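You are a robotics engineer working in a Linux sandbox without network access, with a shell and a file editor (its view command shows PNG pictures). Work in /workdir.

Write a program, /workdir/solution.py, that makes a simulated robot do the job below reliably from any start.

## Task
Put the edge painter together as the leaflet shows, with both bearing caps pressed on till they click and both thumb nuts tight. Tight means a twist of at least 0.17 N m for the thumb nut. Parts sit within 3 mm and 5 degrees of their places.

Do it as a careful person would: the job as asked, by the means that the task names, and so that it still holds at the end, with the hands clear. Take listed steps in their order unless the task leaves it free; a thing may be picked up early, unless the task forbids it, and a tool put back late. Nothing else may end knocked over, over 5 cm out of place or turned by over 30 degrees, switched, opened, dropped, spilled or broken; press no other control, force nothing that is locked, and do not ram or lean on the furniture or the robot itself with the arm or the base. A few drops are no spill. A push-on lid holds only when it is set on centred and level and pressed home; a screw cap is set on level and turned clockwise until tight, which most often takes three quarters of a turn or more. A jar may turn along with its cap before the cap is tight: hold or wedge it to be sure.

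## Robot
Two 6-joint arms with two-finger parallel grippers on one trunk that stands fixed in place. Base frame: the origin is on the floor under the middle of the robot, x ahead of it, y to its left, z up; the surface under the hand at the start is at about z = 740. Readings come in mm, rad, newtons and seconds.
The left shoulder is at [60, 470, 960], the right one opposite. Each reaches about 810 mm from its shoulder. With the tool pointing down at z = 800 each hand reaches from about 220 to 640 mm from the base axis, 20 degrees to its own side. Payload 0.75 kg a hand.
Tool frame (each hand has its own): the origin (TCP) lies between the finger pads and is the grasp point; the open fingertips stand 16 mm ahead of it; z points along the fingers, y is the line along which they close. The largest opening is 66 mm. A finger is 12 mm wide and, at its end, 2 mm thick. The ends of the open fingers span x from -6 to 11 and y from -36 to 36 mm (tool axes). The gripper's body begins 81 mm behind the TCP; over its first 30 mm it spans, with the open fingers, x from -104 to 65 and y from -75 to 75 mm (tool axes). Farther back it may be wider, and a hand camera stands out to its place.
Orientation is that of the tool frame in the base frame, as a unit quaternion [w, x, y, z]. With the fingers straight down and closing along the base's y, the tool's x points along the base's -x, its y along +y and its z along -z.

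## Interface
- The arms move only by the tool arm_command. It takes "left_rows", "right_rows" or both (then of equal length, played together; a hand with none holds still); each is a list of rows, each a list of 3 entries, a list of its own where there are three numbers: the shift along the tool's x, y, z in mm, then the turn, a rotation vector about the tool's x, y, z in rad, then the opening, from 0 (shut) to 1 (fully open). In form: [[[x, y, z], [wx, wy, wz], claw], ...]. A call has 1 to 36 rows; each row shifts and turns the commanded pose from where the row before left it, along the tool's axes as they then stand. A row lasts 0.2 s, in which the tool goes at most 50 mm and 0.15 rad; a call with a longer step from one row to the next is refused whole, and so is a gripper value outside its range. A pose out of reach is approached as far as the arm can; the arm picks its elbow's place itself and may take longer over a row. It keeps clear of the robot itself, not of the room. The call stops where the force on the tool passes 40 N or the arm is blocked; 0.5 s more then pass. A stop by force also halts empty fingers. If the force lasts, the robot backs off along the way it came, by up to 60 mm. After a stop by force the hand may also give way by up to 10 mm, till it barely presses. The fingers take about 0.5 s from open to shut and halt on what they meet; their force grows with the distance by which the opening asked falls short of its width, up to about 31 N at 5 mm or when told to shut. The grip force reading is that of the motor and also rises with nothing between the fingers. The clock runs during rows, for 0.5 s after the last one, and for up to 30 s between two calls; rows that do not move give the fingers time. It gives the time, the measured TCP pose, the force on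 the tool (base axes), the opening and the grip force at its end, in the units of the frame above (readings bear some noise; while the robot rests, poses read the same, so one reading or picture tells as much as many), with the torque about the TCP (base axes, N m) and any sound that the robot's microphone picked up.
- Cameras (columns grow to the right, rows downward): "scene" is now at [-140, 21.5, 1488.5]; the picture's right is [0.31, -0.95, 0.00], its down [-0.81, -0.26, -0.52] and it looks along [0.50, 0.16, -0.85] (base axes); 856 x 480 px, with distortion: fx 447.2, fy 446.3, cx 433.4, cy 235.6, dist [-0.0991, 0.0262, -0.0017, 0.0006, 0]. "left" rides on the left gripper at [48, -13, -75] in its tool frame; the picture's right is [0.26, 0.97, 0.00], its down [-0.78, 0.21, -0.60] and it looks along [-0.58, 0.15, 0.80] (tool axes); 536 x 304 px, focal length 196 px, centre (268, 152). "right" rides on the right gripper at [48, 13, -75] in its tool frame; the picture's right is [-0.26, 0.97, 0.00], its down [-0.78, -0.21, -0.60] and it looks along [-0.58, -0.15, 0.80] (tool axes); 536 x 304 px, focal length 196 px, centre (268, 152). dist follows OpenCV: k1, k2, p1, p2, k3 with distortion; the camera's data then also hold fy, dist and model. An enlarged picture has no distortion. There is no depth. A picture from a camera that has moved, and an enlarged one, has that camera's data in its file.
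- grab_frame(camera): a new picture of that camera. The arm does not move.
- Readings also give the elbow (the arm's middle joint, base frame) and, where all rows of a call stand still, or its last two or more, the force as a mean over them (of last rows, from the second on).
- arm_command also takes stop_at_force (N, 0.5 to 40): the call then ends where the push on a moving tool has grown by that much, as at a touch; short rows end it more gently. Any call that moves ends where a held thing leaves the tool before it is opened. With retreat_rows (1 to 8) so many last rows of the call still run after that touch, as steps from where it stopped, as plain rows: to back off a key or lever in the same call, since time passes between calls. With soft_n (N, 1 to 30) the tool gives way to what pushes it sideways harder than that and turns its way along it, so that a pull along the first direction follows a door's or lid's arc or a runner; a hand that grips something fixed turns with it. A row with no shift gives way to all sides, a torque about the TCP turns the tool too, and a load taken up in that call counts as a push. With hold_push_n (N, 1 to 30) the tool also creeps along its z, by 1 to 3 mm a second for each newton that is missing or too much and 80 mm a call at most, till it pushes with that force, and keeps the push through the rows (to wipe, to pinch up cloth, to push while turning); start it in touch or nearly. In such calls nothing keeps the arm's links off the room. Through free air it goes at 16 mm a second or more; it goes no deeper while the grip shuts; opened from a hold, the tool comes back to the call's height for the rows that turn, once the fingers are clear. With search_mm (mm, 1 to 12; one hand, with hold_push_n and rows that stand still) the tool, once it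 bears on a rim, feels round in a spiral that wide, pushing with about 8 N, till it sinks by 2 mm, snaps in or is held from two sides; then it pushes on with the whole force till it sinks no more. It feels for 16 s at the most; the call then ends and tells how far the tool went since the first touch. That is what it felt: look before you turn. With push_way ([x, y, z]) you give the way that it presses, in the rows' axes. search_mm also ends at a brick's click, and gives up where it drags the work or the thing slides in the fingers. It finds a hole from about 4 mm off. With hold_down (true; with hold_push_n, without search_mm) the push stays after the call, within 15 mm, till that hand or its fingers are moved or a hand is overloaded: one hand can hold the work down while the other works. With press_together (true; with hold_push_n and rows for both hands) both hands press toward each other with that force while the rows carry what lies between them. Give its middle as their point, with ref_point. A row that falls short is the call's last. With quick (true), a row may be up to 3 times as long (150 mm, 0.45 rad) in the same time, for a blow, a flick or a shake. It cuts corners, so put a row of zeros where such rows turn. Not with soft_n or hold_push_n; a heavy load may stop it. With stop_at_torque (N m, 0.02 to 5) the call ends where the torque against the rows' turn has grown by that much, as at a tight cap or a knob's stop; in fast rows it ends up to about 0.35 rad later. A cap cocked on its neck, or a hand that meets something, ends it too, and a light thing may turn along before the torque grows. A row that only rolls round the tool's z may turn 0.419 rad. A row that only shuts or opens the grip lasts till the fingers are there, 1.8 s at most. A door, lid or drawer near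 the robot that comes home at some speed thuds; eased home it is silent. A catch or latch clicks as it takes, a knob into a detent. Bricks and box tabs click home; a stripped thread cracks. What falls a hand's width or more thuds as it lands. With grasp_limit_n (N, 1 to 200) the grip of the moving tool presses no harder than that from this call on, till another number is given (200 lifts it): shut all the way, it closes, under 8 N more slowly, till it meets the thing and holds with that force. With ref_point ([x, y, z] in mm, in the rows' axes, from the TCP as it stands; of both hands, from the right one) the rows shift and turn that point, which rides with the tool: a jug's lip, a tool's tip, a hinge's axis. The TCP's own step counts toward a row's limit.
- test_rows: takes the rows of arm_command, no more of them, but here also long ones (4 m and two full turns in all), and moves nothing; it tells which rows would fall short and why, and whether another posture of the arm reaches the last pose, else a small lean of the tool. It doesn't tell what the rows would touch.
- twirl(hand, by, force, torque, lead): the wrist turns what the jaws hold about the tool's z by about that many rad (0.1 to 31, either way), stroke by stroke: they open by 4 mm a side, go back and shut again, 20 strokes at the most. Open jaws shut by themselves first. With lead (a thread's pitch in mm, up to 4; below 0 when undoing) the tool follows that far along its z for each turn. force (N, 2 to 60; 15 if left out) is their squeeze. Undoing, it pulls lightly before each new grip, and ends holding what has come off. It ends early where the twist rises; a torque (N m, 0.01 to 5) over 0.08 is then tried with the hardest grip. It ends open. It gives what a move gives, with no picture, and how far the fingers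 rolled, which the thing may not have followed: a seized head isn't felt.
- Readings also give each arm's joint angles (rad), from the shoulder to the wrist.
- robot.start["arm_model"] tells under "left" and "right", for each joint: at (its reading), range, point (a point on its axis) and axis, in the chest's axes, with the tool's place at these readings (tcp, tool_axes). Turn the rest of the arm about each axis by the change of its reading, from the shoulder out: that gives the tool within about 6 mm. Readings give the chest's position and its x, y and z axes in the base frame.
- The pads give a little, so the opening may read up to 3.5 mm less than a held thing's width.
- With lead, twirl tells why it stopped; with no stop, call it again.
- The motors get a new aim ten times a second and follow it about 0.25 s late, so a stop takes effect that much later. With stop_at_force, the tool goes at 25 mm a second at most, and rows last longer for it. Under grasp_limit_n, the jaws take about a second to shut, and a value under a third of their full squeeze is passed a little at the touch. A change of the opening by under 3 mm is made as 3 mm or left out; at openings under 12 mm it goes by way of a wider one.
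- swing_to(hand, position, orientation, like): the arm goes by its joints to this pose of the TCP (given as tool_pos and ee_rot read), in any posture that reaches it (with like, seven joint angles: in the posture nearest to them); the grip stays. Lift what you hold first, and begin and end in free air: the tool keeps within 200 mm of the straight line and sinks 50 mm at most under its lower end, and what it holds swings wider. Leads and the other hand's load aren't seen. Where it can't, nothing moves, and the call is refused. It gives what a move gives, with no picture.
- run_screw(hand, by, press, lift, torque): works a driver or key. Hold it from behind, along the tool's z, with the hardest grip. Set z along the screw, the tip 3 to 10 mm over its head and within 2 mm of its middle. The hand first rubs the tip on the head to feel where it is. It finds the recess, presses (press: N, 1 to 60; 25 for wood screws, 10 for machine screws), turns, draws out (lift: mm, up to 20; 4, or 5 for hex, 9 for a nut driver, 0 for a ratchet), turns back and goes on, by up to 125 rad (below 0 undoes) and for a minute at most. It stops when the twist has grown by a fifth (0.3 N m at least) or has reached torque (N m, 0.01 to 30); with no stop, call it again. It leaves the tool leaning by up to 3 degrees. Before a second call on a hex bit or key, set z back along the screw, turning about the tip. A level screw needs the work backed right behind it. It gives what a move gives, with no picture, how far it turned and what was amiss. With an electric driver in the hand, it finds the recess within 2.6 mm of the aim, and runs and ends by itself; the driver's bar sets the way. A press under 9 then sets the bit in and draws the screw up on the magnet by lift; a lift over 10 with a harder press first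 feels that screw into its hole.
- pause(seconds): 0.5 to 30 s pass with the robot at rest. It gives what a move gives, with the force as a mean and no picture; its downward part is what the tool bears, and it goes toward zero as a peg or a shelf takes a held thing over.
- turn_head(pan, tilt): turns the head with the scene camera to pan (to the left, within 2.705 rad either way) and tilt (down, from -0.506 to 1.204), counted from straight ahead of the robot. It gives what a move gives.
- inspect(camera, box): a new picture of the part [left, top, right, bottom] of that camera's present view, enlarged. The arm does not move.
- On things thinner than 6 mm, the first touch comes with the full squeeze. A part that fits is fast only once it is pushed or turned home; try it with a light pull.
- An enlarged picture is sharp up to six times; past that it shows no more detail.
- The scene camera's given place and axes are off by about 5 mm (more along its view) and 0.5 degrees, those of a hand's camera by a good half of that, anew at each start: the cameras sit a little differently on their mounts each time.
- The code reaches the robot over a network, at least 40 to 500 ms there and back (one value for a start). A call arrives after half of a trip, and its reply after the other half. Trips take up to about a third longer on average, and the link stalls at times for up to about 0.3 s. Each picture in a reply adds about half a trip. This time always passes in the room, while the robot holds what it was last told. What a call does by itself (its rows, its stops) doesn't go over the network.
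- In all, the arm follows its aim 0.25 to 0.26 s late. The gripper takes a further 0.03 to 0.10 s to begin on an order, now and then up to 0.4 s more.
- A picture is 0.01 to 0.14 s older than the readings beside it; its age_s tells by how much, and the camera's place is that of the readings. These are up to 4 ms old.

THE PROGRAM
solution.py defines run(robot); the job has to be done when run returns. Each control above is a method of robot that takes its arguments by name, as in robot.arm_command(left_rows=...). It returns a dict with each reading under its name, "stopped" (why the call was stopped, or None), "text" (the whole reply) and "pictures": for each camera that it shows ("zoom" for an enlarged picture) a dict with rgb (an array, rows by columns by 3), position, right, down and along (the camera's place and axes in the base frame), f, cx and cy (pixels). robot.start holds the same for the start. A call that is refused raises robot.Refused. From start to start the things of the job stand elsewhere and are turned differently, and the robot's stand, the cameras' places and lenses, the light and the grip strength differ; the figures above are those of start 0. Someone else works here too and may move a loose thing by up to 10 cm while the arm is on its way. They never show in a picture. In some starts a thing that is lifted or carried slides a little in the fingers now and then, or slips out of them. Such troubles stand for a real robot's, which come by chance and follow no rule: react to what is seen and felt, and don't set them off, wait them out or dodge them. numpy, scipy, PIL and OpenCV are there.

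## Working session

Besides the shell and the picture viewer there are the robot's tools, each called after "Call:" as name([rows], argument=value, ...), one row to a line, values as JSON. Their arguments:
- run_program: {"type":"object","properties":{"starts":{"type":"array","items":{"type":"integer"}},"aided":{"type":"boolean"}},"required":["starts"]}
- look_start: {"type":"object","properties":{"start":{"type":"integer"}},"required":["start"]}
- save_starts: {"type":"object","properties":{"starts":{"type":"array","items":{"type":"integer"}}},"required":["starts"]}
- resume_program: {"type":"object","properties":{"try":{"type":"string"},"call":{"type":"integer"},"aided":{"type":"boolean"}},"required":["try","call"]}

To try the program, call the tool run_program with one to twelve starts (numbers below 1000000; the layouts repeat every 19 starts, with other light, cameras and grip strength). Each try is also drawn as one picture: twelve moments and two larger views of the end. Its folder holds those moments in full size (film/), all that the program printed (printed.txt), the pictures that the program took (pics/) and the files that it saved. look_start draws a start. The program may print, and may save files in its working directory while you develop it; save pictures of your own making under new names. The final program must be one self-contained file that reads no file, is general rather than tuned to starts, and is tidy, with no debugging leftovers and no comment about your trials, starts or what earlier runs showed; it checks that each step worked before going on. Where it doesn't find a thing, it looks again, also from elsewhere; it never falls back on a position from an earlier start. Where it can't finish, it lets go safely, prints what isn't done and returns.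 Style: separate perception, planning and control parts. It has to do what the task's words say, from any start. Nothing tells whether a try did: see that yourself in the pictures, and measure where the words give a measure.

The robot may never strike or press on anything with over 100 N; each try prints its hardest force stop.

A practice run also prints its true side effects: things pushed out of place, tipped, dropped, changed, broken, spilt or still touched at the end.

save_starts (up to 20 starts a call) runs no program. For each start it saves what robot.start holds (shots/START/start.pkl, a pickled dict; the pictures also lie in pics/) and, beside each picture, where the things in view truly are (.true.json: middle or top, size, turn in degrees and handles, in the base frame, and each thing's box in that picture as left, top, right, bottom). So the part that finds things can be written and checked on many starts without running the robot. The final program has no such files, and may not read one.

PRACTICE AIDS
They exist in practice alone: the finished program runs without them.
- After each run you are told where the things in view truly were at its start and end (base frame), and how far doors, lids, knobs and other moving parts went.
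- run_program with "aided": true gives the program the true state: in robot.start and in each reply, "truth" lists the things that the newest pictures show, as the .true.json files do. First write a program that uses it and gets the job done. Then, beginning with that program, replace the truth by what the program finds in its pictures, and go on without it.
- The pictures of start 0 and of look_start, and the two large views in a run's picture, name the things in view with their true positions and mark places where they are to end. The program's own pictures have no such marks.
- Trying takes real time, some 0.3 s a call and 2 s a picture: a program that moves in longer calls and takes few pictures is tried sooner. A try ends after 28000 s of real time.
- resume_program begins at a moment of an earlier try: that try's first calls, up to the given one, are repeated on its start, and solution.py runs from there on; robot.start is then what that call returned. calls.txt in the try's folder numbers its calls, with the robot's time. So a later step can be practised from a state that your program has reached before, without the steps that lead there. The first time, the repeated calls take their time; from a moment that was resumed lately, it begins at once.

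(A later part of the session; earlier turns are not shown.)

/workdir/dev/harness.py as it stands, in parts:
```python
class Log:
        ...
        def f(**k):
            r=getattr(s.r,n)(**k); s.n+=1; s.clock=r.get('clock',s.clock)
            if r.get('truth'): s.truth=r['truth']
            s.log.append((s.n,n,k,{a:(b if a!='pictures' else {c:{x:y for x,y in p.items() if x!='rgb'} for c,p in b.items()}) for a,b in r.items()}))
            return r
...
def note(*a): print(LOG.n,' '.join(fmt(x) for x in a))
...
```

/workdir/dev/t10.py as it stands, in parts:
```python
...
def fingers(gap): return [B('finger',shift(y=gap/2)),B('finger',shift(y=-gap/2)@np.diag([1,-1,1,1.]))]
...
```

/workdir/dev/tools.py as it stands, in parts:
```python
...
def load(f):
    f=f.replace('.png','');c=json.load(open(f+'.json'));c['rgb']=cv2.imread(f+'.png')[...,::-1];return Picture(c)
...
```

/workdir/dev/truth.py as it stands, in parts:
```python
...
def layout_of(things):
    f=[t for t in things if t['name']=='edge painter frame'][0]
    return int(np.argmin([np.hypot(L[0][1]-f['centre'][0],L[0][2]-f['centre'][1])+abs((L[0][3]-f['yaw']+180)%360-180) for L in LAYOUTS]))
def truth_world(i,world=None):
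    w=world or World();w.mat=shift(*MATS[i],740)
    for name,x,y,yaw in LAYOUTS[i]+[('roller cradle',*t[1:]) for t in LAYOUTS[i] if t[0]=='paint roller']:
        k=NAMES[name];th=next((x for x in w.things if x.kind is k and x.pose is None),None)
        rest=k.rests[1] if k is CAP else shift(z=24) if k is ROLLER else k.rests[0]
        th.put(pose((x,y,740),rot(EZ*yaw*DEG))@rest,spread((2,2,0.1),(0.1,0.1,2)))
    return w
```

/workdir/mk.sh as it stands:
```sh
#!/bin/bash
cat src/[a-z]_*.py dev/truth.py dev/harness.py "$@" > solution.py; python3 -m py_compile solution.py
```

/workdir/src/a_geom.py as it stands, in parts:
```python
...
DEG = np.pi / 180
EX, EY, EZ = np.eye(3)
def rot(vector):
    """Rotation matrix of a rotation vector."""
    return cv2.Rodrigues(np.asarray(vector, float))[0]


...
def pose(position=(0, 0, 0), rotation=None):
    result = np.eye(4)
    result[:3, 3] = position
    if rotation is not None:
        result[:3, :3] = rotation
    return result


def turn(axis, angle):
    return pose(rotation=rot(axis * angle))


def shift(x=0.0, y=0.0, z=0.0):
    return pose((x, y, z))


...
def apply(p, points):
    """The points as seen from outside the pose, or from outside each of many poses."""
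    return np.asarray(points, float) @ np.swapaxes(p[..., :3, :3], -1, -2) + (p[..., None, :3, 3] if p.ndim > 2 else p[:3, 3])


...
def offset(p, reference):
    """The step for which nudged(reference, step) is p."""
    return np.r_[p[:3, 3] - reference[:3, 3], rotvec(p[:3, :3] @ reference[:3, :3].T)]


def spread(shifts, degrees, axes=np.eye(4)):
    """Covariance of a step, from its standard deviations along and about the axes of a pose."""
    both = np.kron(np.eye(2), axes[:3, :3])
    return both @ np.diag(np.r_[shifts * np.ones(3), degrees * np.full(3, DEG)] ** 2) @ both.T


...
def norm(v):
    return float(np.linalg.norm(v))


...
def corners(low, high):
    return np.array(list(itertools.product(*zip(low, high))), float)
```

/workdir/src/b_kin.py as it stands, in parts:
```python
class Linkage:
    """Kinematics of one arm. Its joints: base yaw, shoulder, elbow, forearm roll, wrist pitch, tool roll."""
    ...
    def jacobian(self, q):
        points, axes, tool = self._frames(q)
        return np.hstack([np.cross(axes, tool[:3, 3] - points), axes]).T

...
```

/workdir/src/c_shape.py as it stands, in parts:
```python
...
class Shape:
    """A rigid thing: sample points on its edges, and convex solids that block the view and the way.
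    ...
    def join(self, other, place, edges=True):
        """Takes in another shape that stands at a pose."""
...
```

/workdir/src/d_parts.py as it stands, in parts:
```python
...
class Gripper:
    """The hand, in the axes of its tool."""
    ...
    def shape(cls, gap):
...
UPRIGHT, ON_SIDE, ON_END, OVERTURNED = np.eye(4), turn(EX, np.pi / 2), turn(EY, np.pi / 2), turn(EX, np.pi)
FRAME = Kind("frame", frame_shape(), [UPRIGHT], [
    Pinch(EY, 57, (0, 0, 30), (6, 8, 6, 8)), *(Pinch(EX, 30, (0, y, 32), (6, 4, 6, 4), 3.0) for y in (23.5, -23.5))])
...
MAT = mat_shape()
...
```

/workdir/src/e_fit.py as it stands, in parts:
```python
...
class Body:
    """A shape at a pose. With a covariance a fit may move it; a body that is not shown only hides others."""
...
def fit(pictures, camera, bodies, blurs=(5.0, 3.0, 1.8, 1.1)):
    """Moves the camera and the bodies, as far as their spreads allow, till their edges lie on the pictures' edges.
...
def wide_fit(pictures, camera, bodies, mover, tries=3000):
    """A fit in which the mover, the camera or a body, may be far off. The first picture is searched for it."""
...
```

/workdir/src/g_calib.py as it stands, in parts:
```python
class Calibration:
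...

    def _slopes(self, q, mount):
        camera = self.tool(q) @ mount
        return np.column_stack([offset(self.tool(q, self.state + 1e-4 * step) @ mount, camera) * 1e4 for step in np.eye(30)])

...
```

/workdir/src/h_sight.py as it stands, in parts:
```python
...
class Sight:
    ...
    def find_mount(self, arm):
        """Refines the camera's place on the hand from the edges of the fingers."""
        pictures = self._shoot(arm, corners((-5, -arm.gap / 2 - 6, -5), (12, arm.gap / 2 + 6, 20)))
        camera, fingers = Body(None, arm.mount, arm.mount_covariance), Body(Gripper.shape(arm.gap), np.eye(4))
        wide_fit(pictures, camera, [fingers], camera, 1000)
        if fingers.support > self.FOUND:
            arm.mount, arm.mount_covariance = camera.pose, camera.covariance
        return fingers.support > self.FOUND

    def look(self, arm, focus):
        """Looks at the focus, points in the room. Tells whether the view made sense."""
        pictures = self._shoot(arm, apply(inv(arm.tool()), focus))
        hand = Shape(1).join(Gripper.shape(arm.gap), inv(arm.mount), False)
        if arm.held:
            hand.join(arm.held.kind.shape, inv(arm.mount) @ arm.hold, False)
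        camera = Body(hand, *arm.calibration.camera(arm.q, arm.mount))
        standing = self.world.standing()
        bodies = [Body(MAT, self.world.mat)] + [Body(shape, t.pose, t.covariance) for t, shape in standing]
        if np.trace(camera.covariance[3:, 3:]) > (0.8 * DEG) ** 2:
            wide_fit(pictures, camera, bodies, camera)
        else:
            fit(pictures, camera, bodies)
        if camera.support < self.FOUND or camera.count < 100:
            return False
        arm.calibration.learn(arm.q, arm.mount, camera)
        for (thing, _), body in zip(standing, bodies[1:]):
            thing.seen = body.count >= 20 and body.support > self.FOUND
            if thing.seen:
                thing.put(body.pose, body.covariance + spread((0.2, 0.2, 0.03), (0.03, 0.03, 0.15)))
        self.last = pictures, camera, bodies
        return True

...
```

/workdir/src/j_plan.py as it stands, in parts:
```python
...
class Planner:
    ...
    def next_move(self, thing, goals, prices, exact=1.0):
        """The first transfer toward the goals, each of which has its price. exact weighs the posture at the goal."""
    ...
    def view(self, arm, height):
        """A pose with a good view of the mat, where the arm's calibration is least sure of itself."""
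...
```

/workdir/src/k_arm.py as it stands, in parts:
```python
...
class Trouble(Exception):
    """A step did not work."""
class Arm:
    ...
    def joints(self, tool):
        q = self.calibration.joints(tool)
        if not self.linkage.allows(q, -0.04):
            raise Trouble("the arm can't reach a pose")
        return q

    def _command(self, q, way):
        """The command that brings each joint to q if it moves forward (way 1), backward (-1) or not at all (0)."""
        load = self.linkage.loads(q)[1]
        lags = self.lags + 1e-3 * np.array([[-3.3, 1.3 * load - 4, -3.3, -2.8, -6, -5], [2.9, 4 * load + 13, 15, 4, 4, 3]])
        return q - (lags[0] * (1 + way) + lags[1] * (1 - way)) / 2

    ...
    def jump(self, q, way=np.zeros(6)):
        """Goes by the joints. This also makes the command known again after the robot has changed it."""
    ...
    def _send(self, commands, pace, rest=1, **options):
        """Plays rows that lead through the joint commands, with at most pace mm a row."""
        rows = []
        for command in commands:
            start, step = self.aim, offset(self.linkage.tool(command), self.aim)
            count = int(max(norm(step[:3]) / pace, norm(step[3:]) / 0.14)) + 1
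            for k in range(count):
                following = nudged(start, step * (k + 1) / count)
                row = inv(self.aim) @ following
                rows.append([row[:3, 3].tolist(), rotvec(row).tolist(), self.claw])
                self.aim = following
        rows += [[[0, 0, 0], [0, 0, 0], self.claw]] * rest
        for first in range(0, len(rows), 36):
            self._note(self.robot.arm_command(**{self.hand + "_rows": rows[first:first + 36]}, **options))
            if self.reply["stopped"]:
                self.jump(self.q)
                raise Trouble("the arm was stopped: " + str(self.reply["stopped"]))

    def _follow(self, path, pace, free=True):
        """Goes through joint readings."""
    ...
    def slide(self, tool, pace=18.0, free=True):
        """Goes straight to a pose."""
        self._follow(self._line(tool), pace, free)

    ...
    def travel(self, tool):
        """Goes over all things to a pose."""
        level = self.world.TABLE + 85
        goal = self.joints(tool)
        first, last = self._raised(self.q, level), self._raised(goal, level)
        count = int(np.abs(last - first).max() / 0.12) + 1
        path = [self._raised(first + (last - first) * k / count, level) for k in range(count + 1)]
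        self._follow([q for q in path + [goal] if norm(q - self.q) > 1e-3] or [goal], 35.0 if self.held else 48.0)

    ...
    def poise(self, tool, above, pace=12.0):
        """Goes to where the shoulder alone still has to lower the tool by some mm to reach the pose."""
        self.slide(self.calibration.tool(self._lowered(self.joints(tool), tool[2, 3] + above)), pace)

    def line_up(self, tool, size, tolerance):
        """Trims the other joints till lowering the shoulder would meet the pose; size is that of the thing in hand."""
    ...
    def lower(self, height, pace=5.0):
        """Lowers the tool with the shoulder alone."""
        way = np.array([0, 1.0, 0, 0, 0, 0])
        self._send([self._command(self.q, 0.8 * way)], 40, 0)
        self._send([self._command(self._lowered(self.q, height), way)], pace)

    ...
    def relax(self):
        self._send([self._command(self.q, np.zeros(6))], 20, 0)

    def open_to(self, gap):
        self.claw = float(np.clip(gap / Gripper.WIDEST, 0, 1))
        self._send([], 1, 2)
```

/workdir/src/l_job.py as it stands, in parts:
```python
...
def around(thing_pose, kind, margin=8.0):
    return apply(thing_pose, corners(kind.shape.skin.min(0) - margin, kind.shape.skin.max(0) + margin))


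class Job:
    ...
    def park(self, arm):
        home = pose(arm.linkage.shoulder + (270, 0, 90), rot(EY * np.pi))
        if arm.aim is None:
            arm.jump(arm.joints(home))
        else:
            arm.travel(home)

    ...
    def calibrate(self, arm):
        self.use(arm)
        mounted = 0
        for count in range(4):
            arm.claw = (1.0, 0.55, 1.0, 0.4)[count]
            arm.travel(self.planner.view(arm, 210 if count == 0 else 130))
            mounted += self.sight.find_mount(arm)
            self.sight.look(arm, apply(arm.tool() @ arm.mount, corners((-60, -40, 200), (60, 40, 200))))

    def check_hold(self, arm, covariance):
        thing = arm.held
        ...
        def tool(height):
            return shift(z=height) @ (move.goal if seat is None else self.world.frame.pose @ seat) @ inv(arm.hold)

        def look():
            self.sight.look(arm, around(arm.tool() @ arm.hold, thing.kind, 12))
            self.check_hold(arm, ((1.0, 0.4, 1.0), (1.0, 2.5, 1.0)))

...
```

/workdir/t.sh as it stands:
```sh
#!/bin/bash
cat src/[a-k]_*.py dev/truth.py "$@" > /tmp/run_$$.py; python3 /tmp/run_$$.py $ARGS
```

View /workdir/v/a.png

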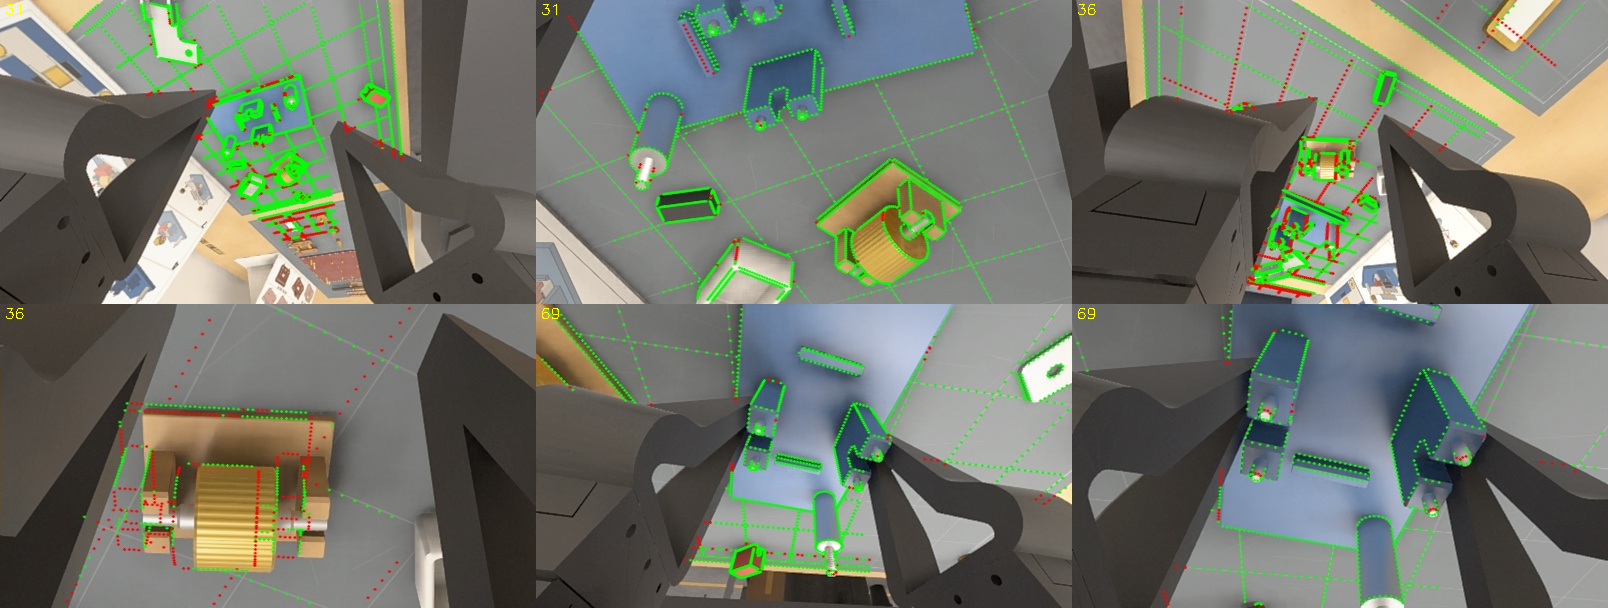

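```bash
cd /workdir; cat > dev/lg.py <<'EOF'
d=sorted(__import__('glob').glob('runs/'+sys.argv[1]+'*'))[-1];lo,hi=int(sys.argv[2]),int(sys.argv[3])
def q2R(q): return Rotation.from_quat([q[1],q[2],q[3],q[0]]).as_matrix()
cmd={};f=lambda v,s=1,p='%6.1f':''.join(p%x for x in np.asarray(v)*s)
for n,name,k,r in pickle.load(open(d+'/log.pkl','rb')):
    moved=[]
    if name=='swing_to': cmd[k['hand']]=pose(k['position'],q2R(k['orientation']));moved=[k['hand']]
    elif name=='arm_command':
        for h in ('left','right'):
            if h+'_rows' in k:
                for s,w,c in k[h+'_rows']: cmd[h]=cmd.get(h,np.eye(4))@pose(s,rot(w))
                moved.append(h)
    elif 'hand' in k: moved=[k['hand']]
    for h in moved:
        if lo<=n<=hi:
            L=Linkage(h);T=pose(r[h+'_tool_pos'],q2R(r[h+'_ee_rot']));q=L.joints(T);qc=L.joints(cmd[h])
            print(n,name[:5],'%5.1f'%r['clock'],f(T[:3,3]),'|e',f(T[:3,3]-cmd[h][:3,3],1,'%5.1f'),'|lag',f(q-qc,1000,'%4.0f'),'|F',f(r.get(h+'_mean force',r[h+'_contact_force']),1,'%5.1f'),'|T',f(r[h+'_wrist_torque'],1,'%6.2f'),'|g',r[h+'_finger_gap'],(r['stopped'] or '')[:60])
EOF
ARGS="011 48 73" ./t.sh dev/lg.py
```

```text
48 arm_c  94.8  394.8  87.9 827.1 |e  -0.6  0.4 -2.3 |lag    1   4   0  -1  -0  -2 |F   0.7 -1.7  0.9 |T   0.08  0.01  0.00 |g 66.0 
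51 arm_c  97.1  396.7  88.4 782.5 |e   0.3  2.0  0.4 |lag   -3  -2   2   1   5  -5 |F   1.4 -1.2  1.2 |T   0.06  0.11  0.02 |g 66.0 
54 arm_c  98.3  396.8  87.7 781.7 |e  -2.3  6.7-11.6 |lag   -6  21   2   1  10  -5 |F  -1.0  1.2 -0.7 |T   0.04  0.05 -0.02 |g 66.0 
55 arm_c  99.1  396.8  87.7 781.9 |e  -3.7  6.8-16.9 |lag   -3  28   9  -3  -2  -4 |F  -0.9  1.1 -0.1 |T  -0.05 -0.09  0.06 |g 66.0 
56 arm_c  99.9  396.9  87.7 781.9 |e  -2.4  5.4-11.3 |lag   -2  18   7  -5  -0  -3 |F  -0.8  1.1  0.2 |T   0.07 -0.02  0.02 |g 66.0 
57 arm_c 100.7  396.6  88.0 782.4 |e  -2.9  8.0-16.5 |lag   -6  29   6  -0   4  -7 |F   0.9  2.3 -1.4 |T  -0.04 -0.03  0.03 |g 66.0 
58 arm_c 101.5  397.1  87.9 782.4 |e  -1.7  7.8-11.3 |lag   -7  19   5  -4  10   0 |F  -0.1  2.3  1.6 |T   0.12  0.09  0.00 |g 66.0 
59 arm_c 102.4  397.0  87.7 783.0 |e  -3.0  9.4-16.6 |lag   -8  28   8  -2   7   3 |F  -1.6  4.5 -0.9 |T  -0.05 -0.02  0.06 |g 66.0 
60 arm_c 103.2  397.4  87.6 782.9 |e  -1.2  8.4-11.4 |lag   -8  19   5  -3  10  -1 |F  -1.4  3.8  1.0 |T   0.17  0.11  0.06 |g 66.0 
61 arm_c 104.2  397.1  87.7 783.0 |e  -1.6  9.1-16.9 |lag   -9  29   7  -2   2  -4 |F  -1.1  3.8 -1.2 |T  -0.08 -0.07 -0.02 |g 66.0 
62 arm_c 105.0  397.4  87.5 783.0 |e  -0.7  8.9-11.3 |lag  -10  18   7  -2   8   1 |F   0.1  3.8  1.2 |T   0.21  0.11  0.07 |g 66.0 
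63 arm_c 105.8  397.4  87.6 783.0 |e  -2.6  8.1-17.2 |lag   -4  29   8  -8   1   3 |F   1.1  2.4  0.1 |T   0.04 -0.08  0.01 |g 66.0 
64 arm_c 106.6  397.4  87.6 782.9 |e  -1.2  6.8-11.4 |lag   -4  17   9 -11  -2   4 |F   1.1  1.0  1.3 |T   0.18  0.07  0.01 |g 66.0 
65 arm_c 107.5  397.5  87.7 782.7 |e  -1.1  4.0 -5.0 |lag   -6   6   7   6   1  -7 |F  -1.7  1.8  0.9 |T   0.01 -0.02  0.03 |g 66.0 
66 arm_c 108.7  396.2  89.3 775.0 |e  -0.6  3.4 -4.2 |lag   -2   4   8  -5  -3   2 |F   0.0  0.9  1.8 |T   0.04  0.01 -0.02 |g 66.0 
67 arm_c 109.9  396.8  91.1 774.8 |e   0.0  5.2 -4.4 |lag   -4   4   8 -10   0   5 |F  -0.7  1.1  6.0 |T   0.83  0.19  0.00 |g 56.8 
70 arm_c 111.1  396.8  91.1 775.1 |e  -4.8  9.0-24.2 |lag   -4  43   8  -2  -2   1 |F   2.4 -1.0 -5.5 |T  -0.23 -0.05 -0.03 |g 56.8 
71 arm_c 112.6  387.1 100.0 777.0 |e -13.1 17.3-60.1 |lag   -4 110  18  -1  -6  -2 |F   4.5 -3.2-16.4 |T  -0.09 -0.07  0.01 |g 56.8 
72 arm_c 113.8  375.5 109.0 782.5 |e  60.1102.9-15.7 |lag -214 -20 103 -12  89-857 |F   0.7  0.0 -8.7 |T  -0.04 -0.03  0.02 |g 56.8 stopped in row 3 (left hand): the arm was blocked; the comma
73 swing 114.6  375.2 109.3 781.9 |e  -3.6  6.4-13.6 |lag   -3  23  10  -1  -2  -0 |F  -1.6  0.8 -7.9 |T  -0.14 -0.18  0.02 |g 56.8 
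```

```bash
cd /workdir; ls runs/011_start1/film; tail -8 runs/011_start1/calls.txt | cut -c1-300; python3 - <<'EOF'
import pickle
L=pickle.load(open('runs/011_start1/log.pkl','rb'))
for n,name,k,r in L[-4:]:
    print(n,[ [round(x,1) for x in row[0]] for row in k.get('left_rows',[])][:5]);print(r['text'].replace('\n',' | ')[:420]);print([t for t in r.get('truth',[]) if 'painter frame' in t['name']])
EOF
```

```text
00_0s.png
01_12s.png
02_26s.png
03_35s.png
04_54s.png
05_61s.png
06_76s.png
07_85s.png
08_97s.png
09_102s.png
10_115s.png
11_115s.png
66 108.7 s arm_command
67 109.9 s arm_command
68 109.9 s grab_frame
69 110.1 s inspect
70 111.1 s arm_command
71 112.6 s arm_command
72 113.8 s arm_command
73 114.6 s swing_to
70 [[5.0, 4.9, -19.9]]
clock: 111.1 | left_tool_pos: [396.8, 91.1, 775.1] | left_ee_rot: [0.029, 0.999, -0.039, -0.007] | left_contact_force: [2.4, -1.0, -5.5] | left_wrist_torque: [-0.23, -0.05, -0.03] | left_finger_gap: 56.8 | left_finger_force: 32.9 | left_joint angles: [0.824, 0.756, 0.0, 1.391, 0.063, 0.965, -2.431] | left_elbow: [228.9, 286.9, 1138.1] | right_tool_pos: [330.2, -465.5, 1058.8] | right_ee_rot: [-0.005, -0.01, 0.999, 0.
[{'name': 'edge painter frame', 'centre': [401.0, 94.0, 772.0], 'size': [160.0, 84.0, 65.0], 'yaw': 173.0, 'tilt': 0, 'foot_top_z': [740.0, 805.0]}]
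71 [[0.3, 1.3, -14.1], [-0.4, 1.2, -11.9], [-0.5, 0.7, -11.6], [0, 0, 0]]
clock: 112.6 | left_tool_pos: [387.1, 100.0, 777.0] | left_ee_rot: [0.007, 0.999, -0.041, -0.032] | left_contact_force: [4.5, -3.2, -16.4] | left_wrist_torque: [-0.09, -0.07, 0.01] | left_finger_gap: 56.8 | left_finger_force: 33.0 | left_joint angles: [0.824, 0.752, 0.0, 1.389, 0.065, 1.035, -2.433] | left_elbow: [229.3, 287.9, 1138.9] | right_tool_pos: [330.2, -465.5, 1058.8] | right_ee_rot: [-0.005, -0.01, 0.999, 0
[{'name': 'edge painter frame', 'centre': [391.0, 103.0, 774.0], 'size': [160.0, 84.0, 65.0], 'yaw': 173.0, 'tilt': 2, 'foot_top_z': [740.0, 808.0]}]
72 [[-5.8, -2.5, -27.9], [-6.5, -3.1, -27.6], [-8.3, 13.3, 23.5], [-7.4, 11.7, 1.4], [-8.8, 11.0, 1.4]]
clock: 113.8 | left_tool_pos: [375.5, 109.0, 782.5] | left_ee_rot: [-0.025, 0.997, -0.043, -0.065] | left_contact_force: [0.7, 0.0, -8.7] | left_wrist_torque: [-0.04, -0.03, 0.02] | left_finger_gap: 56.8 | left_finger_force: 33.0 | left_joint angles: [0.829, 0.756, 0.0, 1.365, 0.061, 1.148, -2.428] | left_elbow: [228.0, 286.0, 1136.9] | right_tool_pos: [330.2, -465.6, 1058.8] | right_ee_rot: [-0.005, -0.01, 0.999, 0.
[{'name': 'edge painter frame', 'centre': [380.0, 113.0, 781.0], 'size': [160.0, 84.0, 65.0], 'yaw': 173.0, 'tilt': 7, 'foot_top_z': [739.0, 823.0]}]
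73 []
clock: 114.6 | left_tool_pos: [375.2, 109.3, 781.9] | left_ee_rot: [-0.025, 0.997, -0.043, -0.065] | left_contact_force: [-1.6, 0.8, -7.9] | left_wrist_torque: [-0.14, -0.18, 0.02] | left_finger_gap: 56.8 | left_finger_force: 33.2 | left_joint angles: [0.829, 0.756, 0.0, 1.367, 0.061, 1.147, -2.429] | left_elbow: [228.0, 286.0, 1136.9] | right_tool_pos: [330.2, -465.6, 1058.8] | right_ee_rot: [-0.005, -0.01, 0.999, 0
[{'name': 'edge painter frame', 'centre': [379.0, 113.0, 780.0], 'size': [160.0, 84.0, 65.0], 'yaw': 173.0, 'tilt': 7, 'foot_top_z': [739.0, 822.0]}]
```

View /workdir/runs/011_start1/film.png

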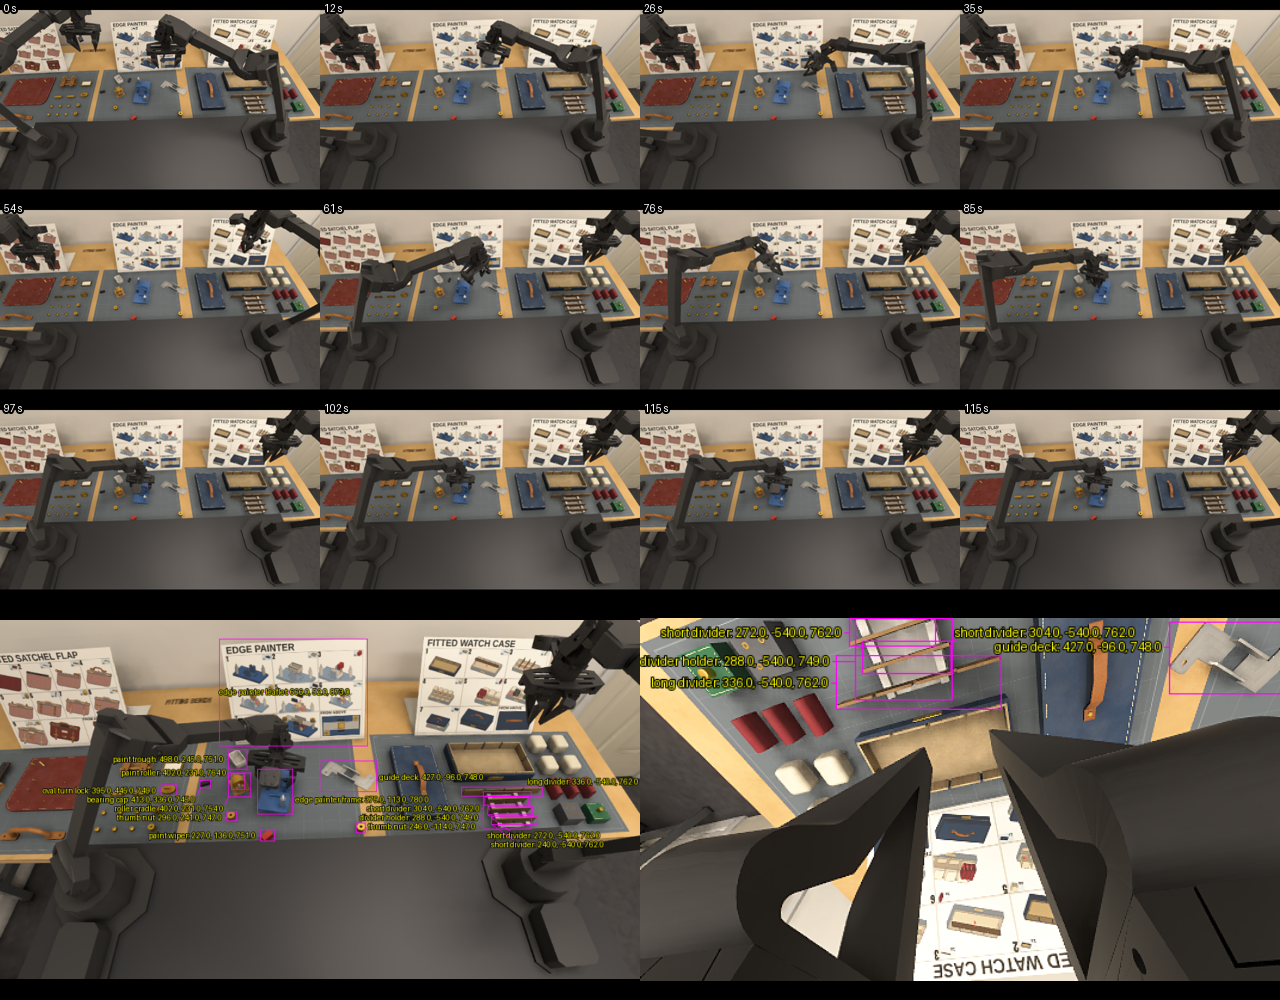

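```bash
cd /workdir; python3 - <<'EOF'
s=open('src/h_sight.py').read()
s=s.replace('''        camera, fingers = Body(None, arm.mount, arm.mount_covariance), Body(Gripper.shape(arm.gap), np.eye(4))
''','''        camera, fingers = Body(None, arm.mount, arm.mount_covariance), Body(Shape(1.5), np.eye(4))
        fingers.shape.samples = Gripper.shape(arm.gap).samples
''')
s=s.replace('''        camera = Body(hand, *arm.calibration.camera(arm.q, arm.mount))
        standing = self.world.standing()
        bodies = [Body(MAT, self.world.mat)] + [Body(shape, t.pose, t.covariance) for t, shape in standing]
        if np.trace(camera.covariance[3:, 3:]) > (0.8 * DEG) ** 2:
            wide_fit(pictures, camera, bodies, camera)
        else:
            fit(pictures, camera, bodies)
        if camera.support < self.FOUND or camera.count < 100:
            return False
''','''        standing = self.world.standing()
        for doubt in (0, 1, 4):
            arm.calibration.doubt(doubt)
            camera = Body(hand, *arm.calibration.camera(arm.q, arm.mount))
            bodies = [Body(MAT, self.world.mat)] + [Body(shape, t.pose, t.covariance) for t, shape in standing]
            if doubt or np.trace(camera.covariance[:3, :3]) > 3.0 ** 2:
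                wide_fit(pictures, camera, bodies, camera)
            else:
                fit(pictures[:1], camera, bodies, (4.0, 2.5, 1.6))
                fit(pictures, camera, bodies, (3.0, 1.8, 1.1))
            if camera.support > 0.6:
                break
        if camera.support < self.FOUND or camera.count < 100:
            return False
''')
open('src/h_sight.py','w').write(s)
s=open('src/g_calib.py').read()
s=s.replace('''    def _slopes(''','''    def doubt(self, amount):
        self.covariance[self.REST, self.REST] += amount * spread(3, 0.7)

    def _slopes(''')
open('src/g_calib.py','w').write(s)
s=open('src/k_arm.py').read()
s=s.replace('''            if self.reply["stopped"]:
                self.jump(self.q)
                raise Trouble("the arm was stopped: " + str(self.reply["stopped"]))''','''            reason = self.reply["stopped"]
            if reason:
                self.jump(self.q)
                raise Trouble("the arm " + reason)''')
open('src/k_arm.py','w').write(s)
s=open('src/l_job.py').read()
s=s.replace('''        mounted = 0
        for count in range(4):
            arm.claw = (1.0, 0.55, 1.0, 0.4)[count]
            arm.travel(self.planner.view(arm, 210 if count == 0 else 130))
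            mounted += self.sight.find_mount(arm)
''','''        for count in range(4):
            arm.travel(self.planner.view(arm, 210 if count == 0 else 130))
            if count < 2:
                for gap in (30, 66):
                    arm.open_to(gap)
                    self.sight.find_mount(arm)
''')
open('src/l_job.py','w').write(s)
EOF
cat > dev/m2.py <<'EOF'
def main(robot):
    job=Job(robot);w=job.world
    truth_world(layout_of(robot.start['truth']),w)
    for arm in job.arms: job.park(arm)
    arm=job.arms[0]
    job.calibrate(arm);note(arm.calibration.state[:12]/DEG,arm.calibration.state[12:18],arm.lags*1000)
    # press on the mat with shut fingers
    T=pose((330,180,756),rot(EZ*-0.8)@OVERTURNED[:3,:3]);arm.claw=0.1
    arm.travel(shift(z=30)@T);job.sight.look(arm,apply(T,corners((-30,-30,0),(30,30,20))))
    arm.poise(T,4);note('line',arm.line_up(T,10,0.45));arm.lower(755)
    q0=arm.q.copy();tq=-arm.linkage.jacobian(q0)[2]*1e-3
    for F in (2,5,10,15,20,10,0):
        arm._send([arm._command(q0,np.array([0,1,1,0,0,0.])*(F>0))+tq*F/np.array([80,80,80,10,10,10.])],10,3)
        note('press',F,offset(arm.tool(),T),arm.reply['left_mean force'])
        if F in (10,20): job.sight.look(arm,apply(T,corners((-30,-30,0),(30,30,20))))
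    arm.slide(shift(z=40)@T)
    # grip the frame and drag it
    move=job.planner.next_move(w.frame,[shift(-30,0,0)@w.frame.pose],[0])
    arm.claw=1;arm.travel(w.frame.pose@move.grip@shift(z=-50));job.sight.look(arm,around(w.frame.pose,FRAME))
    arm.poise(w.frame.pose@move.grip,4);note('line',arm.line_up(w.frame.pose@move.grip,10,0.9));arm.lower((w.frame.pose@move.grip)[2,3]);arm.open_to(0)
    T=arm.tool()
    def truth(): 
        arm.robot.grab_frame(camera='left');return [(t['centre'],t['yaw'],t['tilt']) for t in robot.truth if 'painter frame' in t['name']]
    for d in (10,20,30,40,50,60):
        arm._send([arm._command(arm.joints(shift(0,-d,0)@T),np.zeros(6))],10,2);note('drag',d,offset(arm.tool(),T),arm.reply['left_mean force'],arm.reply['left_wrist_torque'],truth())
    T=arm.tool()
    for d in (10,20,30,40,50,60):
        arm._send([arm._command(arm.joints(shift(-d*0.7,d*0.7,0)@T),np.zeros(6))],10,2);note('drag',d,offset(arm.tool(),T),arm.reply['left_mean force'],arm.reply['left_wrist_torque'],truth())
    T=arm.tool()
    for d in (5,10,20,30):
        arm._send([arm._command(arm.joints(T@turn(EZ,d*DEG)),np.zeros(6))],10,2);note('turn',d,offset(arm.tool(),T),arm.reply['left_mean force'],arm.reply['left_wrist_torque'],truth())
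    arm.relax();arm.open_to(66);arm.slide(shift(z=50)@arm.tool());job.park(arm)
EOF
./mk.sh dev/m2.py
```

```text
(no output)
```

Call:
run_program(starts=[1], aided=true)

```text
start 1: the program crashed; ended at 45 s after 27 calls; force stops 0; side effects: none; picture: runs/012_start1/film.png
truly, at the start (base frame, mm): edge painter frame middle [400.0, 95.0, 772.0], turned 173.0 degrees; paint trough middle [498.0, 245.0, 751.0], turned 34.0 degrees; paint roller middle [402.0, 231.0, 764.0], turned -66.0 degrees; paint wiper middle [227.0, 136.0, 751.0], turned -139.0 degrees; guide deck middle [427.0, -96.0, 748.0], turned 54.0 degrees; bearing cap middle [495.0, 179.0, 745.0], turned -14.0 degrees; bearing cap middle [413.0, 336.0, 745.0], turned -74.0 degrees; thumb nut middle [296.0, 241.0, 747.0], turned -138.0 degrees; thumb nut middle [246.0, -114.0, 747.0], turned 77.0 degrees; roller cradle middle [402.0, 231.0, 754.0], turned -66.0 degrees; oval turn lock middle [395.0, 445.0, 749.0], turned -90.0 degrees; name card frame middle [480.0, 450.0, 744.0], turned -90.0 degrees; case lid middle [390.0, -300.0, 767.0], turned 0.0 degrees; knurled handle nut middle [320.0, 460.0, 748.0], turned -90.0 degrees; edge painter leaflet middle [666.0, 52.0, 873.0], turned -89.0 degrees; knurled handle nut middle [265.0, 460.0, 748.0], turned -90.0 degrees
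truly, at the end (base frame, mm): edge painter frame middle [400.0, 95.0, 772.0], turned 173.0 degrees; paint trough middle [498.0, 245.0, 751.0], turned 34.0 degrees; paint roller middle [402.0, 231.0, 764.0], turned -66.0 degrees; paint wiper middle [227.0, 136.0, 751.0], turned -139.0 degrees; guide deck middle [427.0, -96.0, 748.0], turned 54.0 degrees; bearing cap middle [413.0, 336.0, 745.0], turned -74.0 degrees; thumb nut middle [296.0, 241.0, 747.0], turned -138.0 degrees; thumb nut middle [246.0, -114.0, 747.0], turned 77.0 degrees; roller cradle middle [402.0, 231.0, 754.0], turned -66.0 degrees; long divider middle [336.0, -540.0, 762.0], turned -90.0 degrees; short divider middle [304.0, -540.0, 762.0], turned -90.0 degrees; short divider middle [272.0, -540.0, 762.0], turned -90.0 degrees; short divider middle [240.0, -540.0, 762.0], turned -90.0 degrees; divider holder middle [288.0, -540.0, 749.0], turned -90.0 degrees; edge painter leaflet middle [666.0, 52.0, 873.0], turned -89.0 degrees; watch case middle [454.0, -540.0, 758.0], turned -90.0 degrees
6 mount left True [-2.2 -2.6 -6.6 | 0.5 0.4 0.5] [0.2 0.1 0.2 | 0.1 0.1 0.1]
9 mount left True [-1.9 -2.6 -7.0 | 0.5 0.3 0.5] [0.1 0.1 0.1 | 0.0 0.1 0.0]
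11 look left [6.8 2.6 -2.9 | 3.6 -2.1 -0.4] sup 0.75 n 5121 71 75 80 83 82 81 80 84 78 - - 1.6s
15 mount left True [-2.0 -2.6 -6.9 | 0.5 0.3 0.5] [0.1 0.1 0.1 | 0.0 0.1 0.0]
18 mount left True [-1.8 -2.6 -6.9 | 0.5 0.3 0.5] [0.1 0.1 0.1 | 0.0 0.1 0.0]
20 look left [2.8 -0.4 -0.6 | -0.2 -0.6 0.0] sup 0.73 n 3986 68 76 78 - 77 78 79 81 83 - - 1.5s
23 look left [0.5 -0.4 0.8 | 0.2 0.0 0.2] sup 0.76 n 3224 74 76 - 80 84 74 79 - 85 84 83 1.0s
27 look left [-0.3 0.4 -0.1 | -0.1 0.0 0.0] sup 0.80 n 1925 79 80 - - 85 - - - - - 79 0.8s
27 [ 0.68  0.06  0.07 -3.21  1.3   0.35  0.    0.    0.06  0.05  0.05  0.  ] [6.0 -4.0 0.1 | 0.2 -0.1 -0.1] [[0. 0. 0. 0. 0. 0.] ;  [0. 0. 0. 0. 0. 0.]]
Traceback (most recent call last):
  File "solution.py", line 1478, in run
    try: main(LOG)
         ~~~~^^^^^
  File "solution.py", line 1489, in main
    arm.travel(shift(z=30)@T);job.sight.look(arm,apply(T,corners((-30,-30,0),(30,30,20))))
    ~~~~~~~~~~^^^^^^^^^^^^^^^
  File "solution.py", line 1209, in travel
    goal = self.joints(tool)
  File "solution.py", line 1127, in joints
    raise Trouble("the arm can't reach a pose")
<run_path>.Trouble: the arm can't reach a pose
```

```bash
cd /workdir; d=$(ls -d runs/*|tail -1); head -32 $d/printed.txt; ARGS="${d:5:3} 30 200" ./t.sh dev/lg.py
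```

```text
6 mount left True [-2.2 -2.6 -6.6 | 0.5 0.4 0.5] [0.2 0.1 0.2 | 0.1 0.1 0.1]
9 mount left True [-1.9 -2.6 -7.0 | 0.5 0.3 0.5] [0.1 0.1 0.1 | 0.0 0.1 0.0]
11 look left [6.8 2.6 -2.9 | 3.6 -2.1 -0.4] sup 0.75 n 5121 71 75 80 83 82 81 80 84 78 - - 1.6s
15 mount left True [-2.0 -2.6 -6.9 | 0.5 0.3 0.5] [0.1 0.1 0.1 | 0.0 0.1 0.0]
18 mount left True [-1.8 -2.6 -6.9 | 0.5 0.3 0.5] [0.1 0.1 0.1 | 0.0 0.1 0.0]
20 look left [2.8 -0.4 -0.6 | -0.2 -0.6 0.0] sup 0.73 n 3986 68 76 78 - 77 78 79 81 83 - - 1.5s
23 look left [0.5 -0.4 0.8 | 0.2 0.0 0.2] sup 0.76 n 3224 74 76 - 80 84 74 79 - 85 84 83 1.0s
27 look left [-0.3 0.4 -0.1 | -0.1 0.0 0.0] sup 0.80 n 1925 79 80 - - 85 - - - - - 79 0.8s
27 [ 0.68  0.06  0.07 -3.21  1.3   0.35  0.    0.    0.06  0.05  0.05  0.  ] [6.0 -4.0 0.1 | 0.2 -0.1 -0.1] [[0. 0. 0. 0. 0. 0.] ;  [0. 0. 0. 0. 0. 0.]]
Traceback (most recent call last):
  File "solution.py", line 1478, in run
    try: main(LOG)
         ~~~~^^^^^
  File "solution.py", line 1489, in main
    arm.travel(shift(z=30)@T);job.sight.look(arm,apply(T,corners((-30,-30,0),(30,30,20))))
    ~~~~~~~~~~^^^^^^^^^^^^^^^
  File "solution.py", line 1209, in travel
    goal = self.joints(tool)
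  File "solution.py", line 1127, in joints
    raise Trouble("the arm can't reach a pose")
<run_path>.Trouble: the arm can't reach a pose
```

```bash
cd /workdir; python3 - <<'EOF'
s=open('src/k_arm.py').read()
s=s.replace('''        self._follow([q for q in path + [goal] if norm(q - self.q) > 1e-3] or [goal], 35.0 if self.held else 48.0)''','''        path = [q for q in path if min(norm(q - self.q), norm(q - goal)) > 0.01]
        self._follow(path + [goal], 35.0 if self.held else 48.0)''')
open('src/k_arm.py','w').write(s)
EOF
sed -i 's/rot(EZ\*-0.8)/rot(EZ*2.3)/' dev/m2.py; ./mk.sh dev/m2.py
```

```text
(no output)
```

Call:
run_program(starts=[1], aided=true)

```text
start 1: the program crashed; ended at 61 s after 42 calls; force stops 1, the hardest at 45 N; side effects: none; picture: runs/013_start1/film.png
truly, at the start (base frame, mm): edge painter frame middle [400.0, 95.0, 772.0], turned 173.0 degrees; paint trough middle [498.0, 245.0, 751.0], turned 34.0 degrees; paint roller middle [402.0, 231.0, 764.0], turned -66.0 degrees; paint wiper middle [227.0, 136.0, 751.0], turned -139.0 degrees; guide deck middle [427.0, -96.0, 748.0], turned 54.0 degrees; bearing cap middle [495.0, 179.0, 745.0], turned -14.0 degrees; bearing cap middle [413.0, 336.0, 745.0], turned -74.0 degrees; thumb nut middle [296.0, 241.0, 747.0], turned -138.0 degrees; thumb nut middle [246.0, -114.0, 747.0], turned 77.0 degrees; roller cradle middle [402.0, 231.0, 754.0], turned -66.0 degrees; oval turn lock middle [395.0, 445.0, 749.0], turned -90.0 degrees; name card frame middle [480.0, 450.0, 744.0], turned -90.0 degrees; case lid middle [390.0, -300.0, 767.0], turned 0.0 degrees; knurled handle nut middle [320.0, 460.0, 748.0], turned -90.0 degrees; edge painter leaflet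 middle [666.0, 52.0, 873.0], turned -89.0 degrees; knurled handle nut middle [265.0, 460.0, 748.0], turned -90.0 degrees
truly, at the end (base frame, mm): edge painter frame middle [400.0, 95.0, 772.0], turned 173.0 degrees; paint trough middle [498.0, 245.0, 751.0], turned 34.0 degrees; paint roller middle [402.0, 231.0, 764.0], turned -66.0 degrees; paint wiper middle [227.0, 136.0, 751.0], turned -139.0 degrees; guide deck middle [427.0, -96.0, 748.0], turned 54.0 degrees; bearing cap middle [495.0, 179.0, 745.0], turned -14.0 degrees; bearing cap middle [413.0, 336.0, 745.0], turned -74.0 degrees; thumb nut middle [296.0, 241.0, 747.0], turned -138.0 degrees; thumb nut middle [246.0, -114.0, 747.0], turned 77.0 degrees; roller cradle middle [402.0, 231.0, 754.0], turned -66.0 degrees; oval turn lock middle [395.0, 445.0, 749.0], turned -90.0 degrees; knurled handle nut middle [320.0, 460.0, 748.0], turned -90.0 degrees; knurled handle nut middle [265.0, 460.0, 748.0], turned -90.0 degrees; long divider middle [336.0, -540.0, 762.0], turned -90.0 degrees; short divider middle [304.0, -540.0, 762.0], turned -90.0 degrees; short divider middle [272.0, -540.0, 762.0], turned -90.0 degrees
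6 mount left True [-2.0 -2.6 -6.6 | 0.5 0.3 0.5] [0.2 0.1 0.2 | 0.1 0.1 0.1]
9 mount left True [-1.8 -2.8 -6.8 | 0.4 0.2 0.4] [0.1 0.1 0.1 | 0.0 0.1 0.0]
11 look left [6.8 2.6 -2.7 | 3.5 -2.1 -0.5] sup 0.75 n 5100 71 75 78 83 81 80 81 84 82 - - 1.5s
15 mount left True [-1.9 -2.8 -6.8 | 0.4 0.3 0.4] [0.1 0.1 0.1 | 0.0 0.1 0.0]
18 mount left True [-1.8 -2.8 -6.8 | 0.4 0.2 0.4] [0.1 0.1 0.1 | 0.0 0.1 0.0]
20 look left [2.5 -0.4 -0.5 | -0.2 -0.5 0.0] sup 0.73 n 3997 68 77 79 - 77 78 79 83 84 - - 1.5s
23 look left [0.6 -0.6 0.7 | 0.3 0.1 0.2] sup 0.76 n 3189 74 76 - 79 84 76 79 - 85 84 82 0.9s
27 look left [-0.3 0.3 -0.7 | -0.0 0.0 0.0] sup 0.80 n 1939 79 80 - - 85 - - - - - 79 0.8s
27 [ 0.71  0.05  0.19 -3.17  1.24  0.32  0.   -0.    0.05  0.03  0.01  0.  ] [6.4 -3.8 0.3 | 0.3 -0.1 -0.1] [[ 0.43  0.02 -2.39  0.46  0.2  -1.59] ;  [ 0.62  1.18  0.   -1.06  0.26  1.95]]
30 look left [0.2 0.1 -0.3 | 0.1 -0.1 -0.0] sup 0.79 n 1066 79 72 59 84 - 82 76 - 86 82 - 0.7s
33 line 0.31
36 press 2 [0.6 -0.2 -0.7 | -0.1 -0.3 0.1] [1.96, -2.29, 16.12]
37 press 5 [0.5 -0.2 -0.8 | 0.0 -0.5 0.1] [3.82, -5.64, 21.7]
38 press 10 [0.5 -0.1 -1.3 | 0.0 -0.5 0.1] [5.05, -6.1, 27.29]
40 look left [-0.0 0.2 0.5 | 0.1 -0.0 0.0] sup 0.80 n 801 80 75 84 86 - 81 71 - - - - 0.6s
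Traceback (most recent call last):
  File "solution.py", line 1479, in run
    try: main(LOG)
         ~~~~^^^^^
  File "solution.py", line 1494, in main
    arm._send([arm._command(q0,np.array([0,1,1,0,0,0.])*(F>0))+tq*F/np.array([80,80,80,10,10,10.])],10,3)
    ~~~~~~~~~^^^^^^^^^^^^^^^^^^^^^^^^^^^^^^^^^^^^^^^^^^^^^^^^^^^^^^^^^^^^^^^^^^^^^^^^^^^^^^^^^^^^^^^^^^^^
  File "solution.py", line 1166, in _send
    raise Trouble("the arm " + reason)
<run_path>.Trouble: the arm stopped in row 4 (left hand): the force on the tool passed its limit at 45 N (the readings are from after the stop); the commanded pose is now the measured one
```

```bash
cd /workdir; d=$(ls -d runs/*|tail -1); ARGS="${d:5:3} 28 200" ./t.sh dev/lg.py
```

```text
28 arm_c  48.4  323.6 178.1 788.8 |e  -1.7  1.9 -0.3 |lag    0  -2   4  -2   6   3 |F   0.2 -0.3  1.3 |T   0.05  0.04  0.04 |g 5.8 
31 arm_c  50.6  328.6 175.3 761.6 |e  -6.1  4.5 -4.3 |lag    4   2  17  -2  -1  -0 |F  -2.6  1.9  1.7 |T   0.08  0.08 -0.03 |g 5.8 
32 arm_c  51.4  327.9 176.0 761.7 |e  -4.0  3.7 -7.7 |lag    1  16   5   1  -1  -1 |F  -0.9  0.9 -0.3 |T  -0.07 -0.04 -0.01 |g 5.8 
33 arm_c  52.2  328.6 175.4 761.8 |e  -5.9  5.6-11.7 |lag    2  26   6  -2   3   3 |F   0.3 -0.4 -1.0 |T   0.05  0.02  0.00 |g 5.8 
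34 arm_c  53.0  328.6 175.3 761.7 |e  -2.9  2.4 -3.7 |lag    1   6   6   0  -1  -3 |F  -0.4 -0.5  0.8 |T   0.01  0.02 -0.02 |g 5.8 
35 arm_c  54.2  327.7 176.7 757.8 |e  -1.8  1.7 -1.5 |lag    1   0   8  -1  -4   3 |F  -0.5  0.7  4.4 |T   0.02  0.01  0.01 |g 5.8 
36 arm_c  55.6  327.8 176.7 757.6 |e   3.3 -4.1  4.4 |lag    0  -9  -5   4  -6  -4 |F   2.0 -2.3 16.1 |T   0.20  0.10  0.00 |g 5.8 
37 arm_c  57.0  327.7 176.7 757.5 |e   7.7 -9.1 11.5 |lag    3 -23 -12  -2  -9   4 |F   3.8 -5.6 21.7 |T  -0.01  0.16 -0.01 |g 5.8 
38 arm_c  58.6  327.7 176.8 757.0 |e  15.4-17.5 22.5 |lag    3 -47 -24   0 -13   4 |F   5.0 -6.1 27.3 |T  -0.21 -0.01 -0.06 |g 5.8 
41 arm_c  60.3  327.5 176.7 757.6 |e  23.1-26.3 34.0 |lag    3 -74 -36   2 -14   4 |F   7.6 -8.9 39.6 |T   0.14  0.16 -0.04 |g 5.8 stopped in row 4 (left hand): the force on the tool passed i
42 swing  61.1  327.5 176.8 757.7 |e  -5.0  4.8 -9.7 |lag    1  21   7   0  -1  -1 |F  -1.3  2.3  0.9 |T  -0.06 -0.01  0.03 |g 5.8 
```

```bash
cd /workdir; python3 - <<'EOF'
s=open('dev/m2.py').read()
s=s.replace("for F in (2,5,10,15,20,10,0):","for F in (0,5,10,15,20,25,10,0):")
s=s.replace("arm._command(q0,np.array([0,1,1,0,0,0.])*(F>0))+tq*F/np.array([80,80,80,10,10,10.])","arm._command(q0,np.zeros(6))+tq*F/np.array([250,165,320,150,150,50.])")
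s=s.replace("        if F in (10,20): job","        if F in (10,20): note('pause',robot.pause(seconds=3)['left_mean force'])\n        if F in (20,): job")
open('dev/m2.py','w').write(s)
EOF
./mk.sh dev/m2.py
```

```text
(no output)
```

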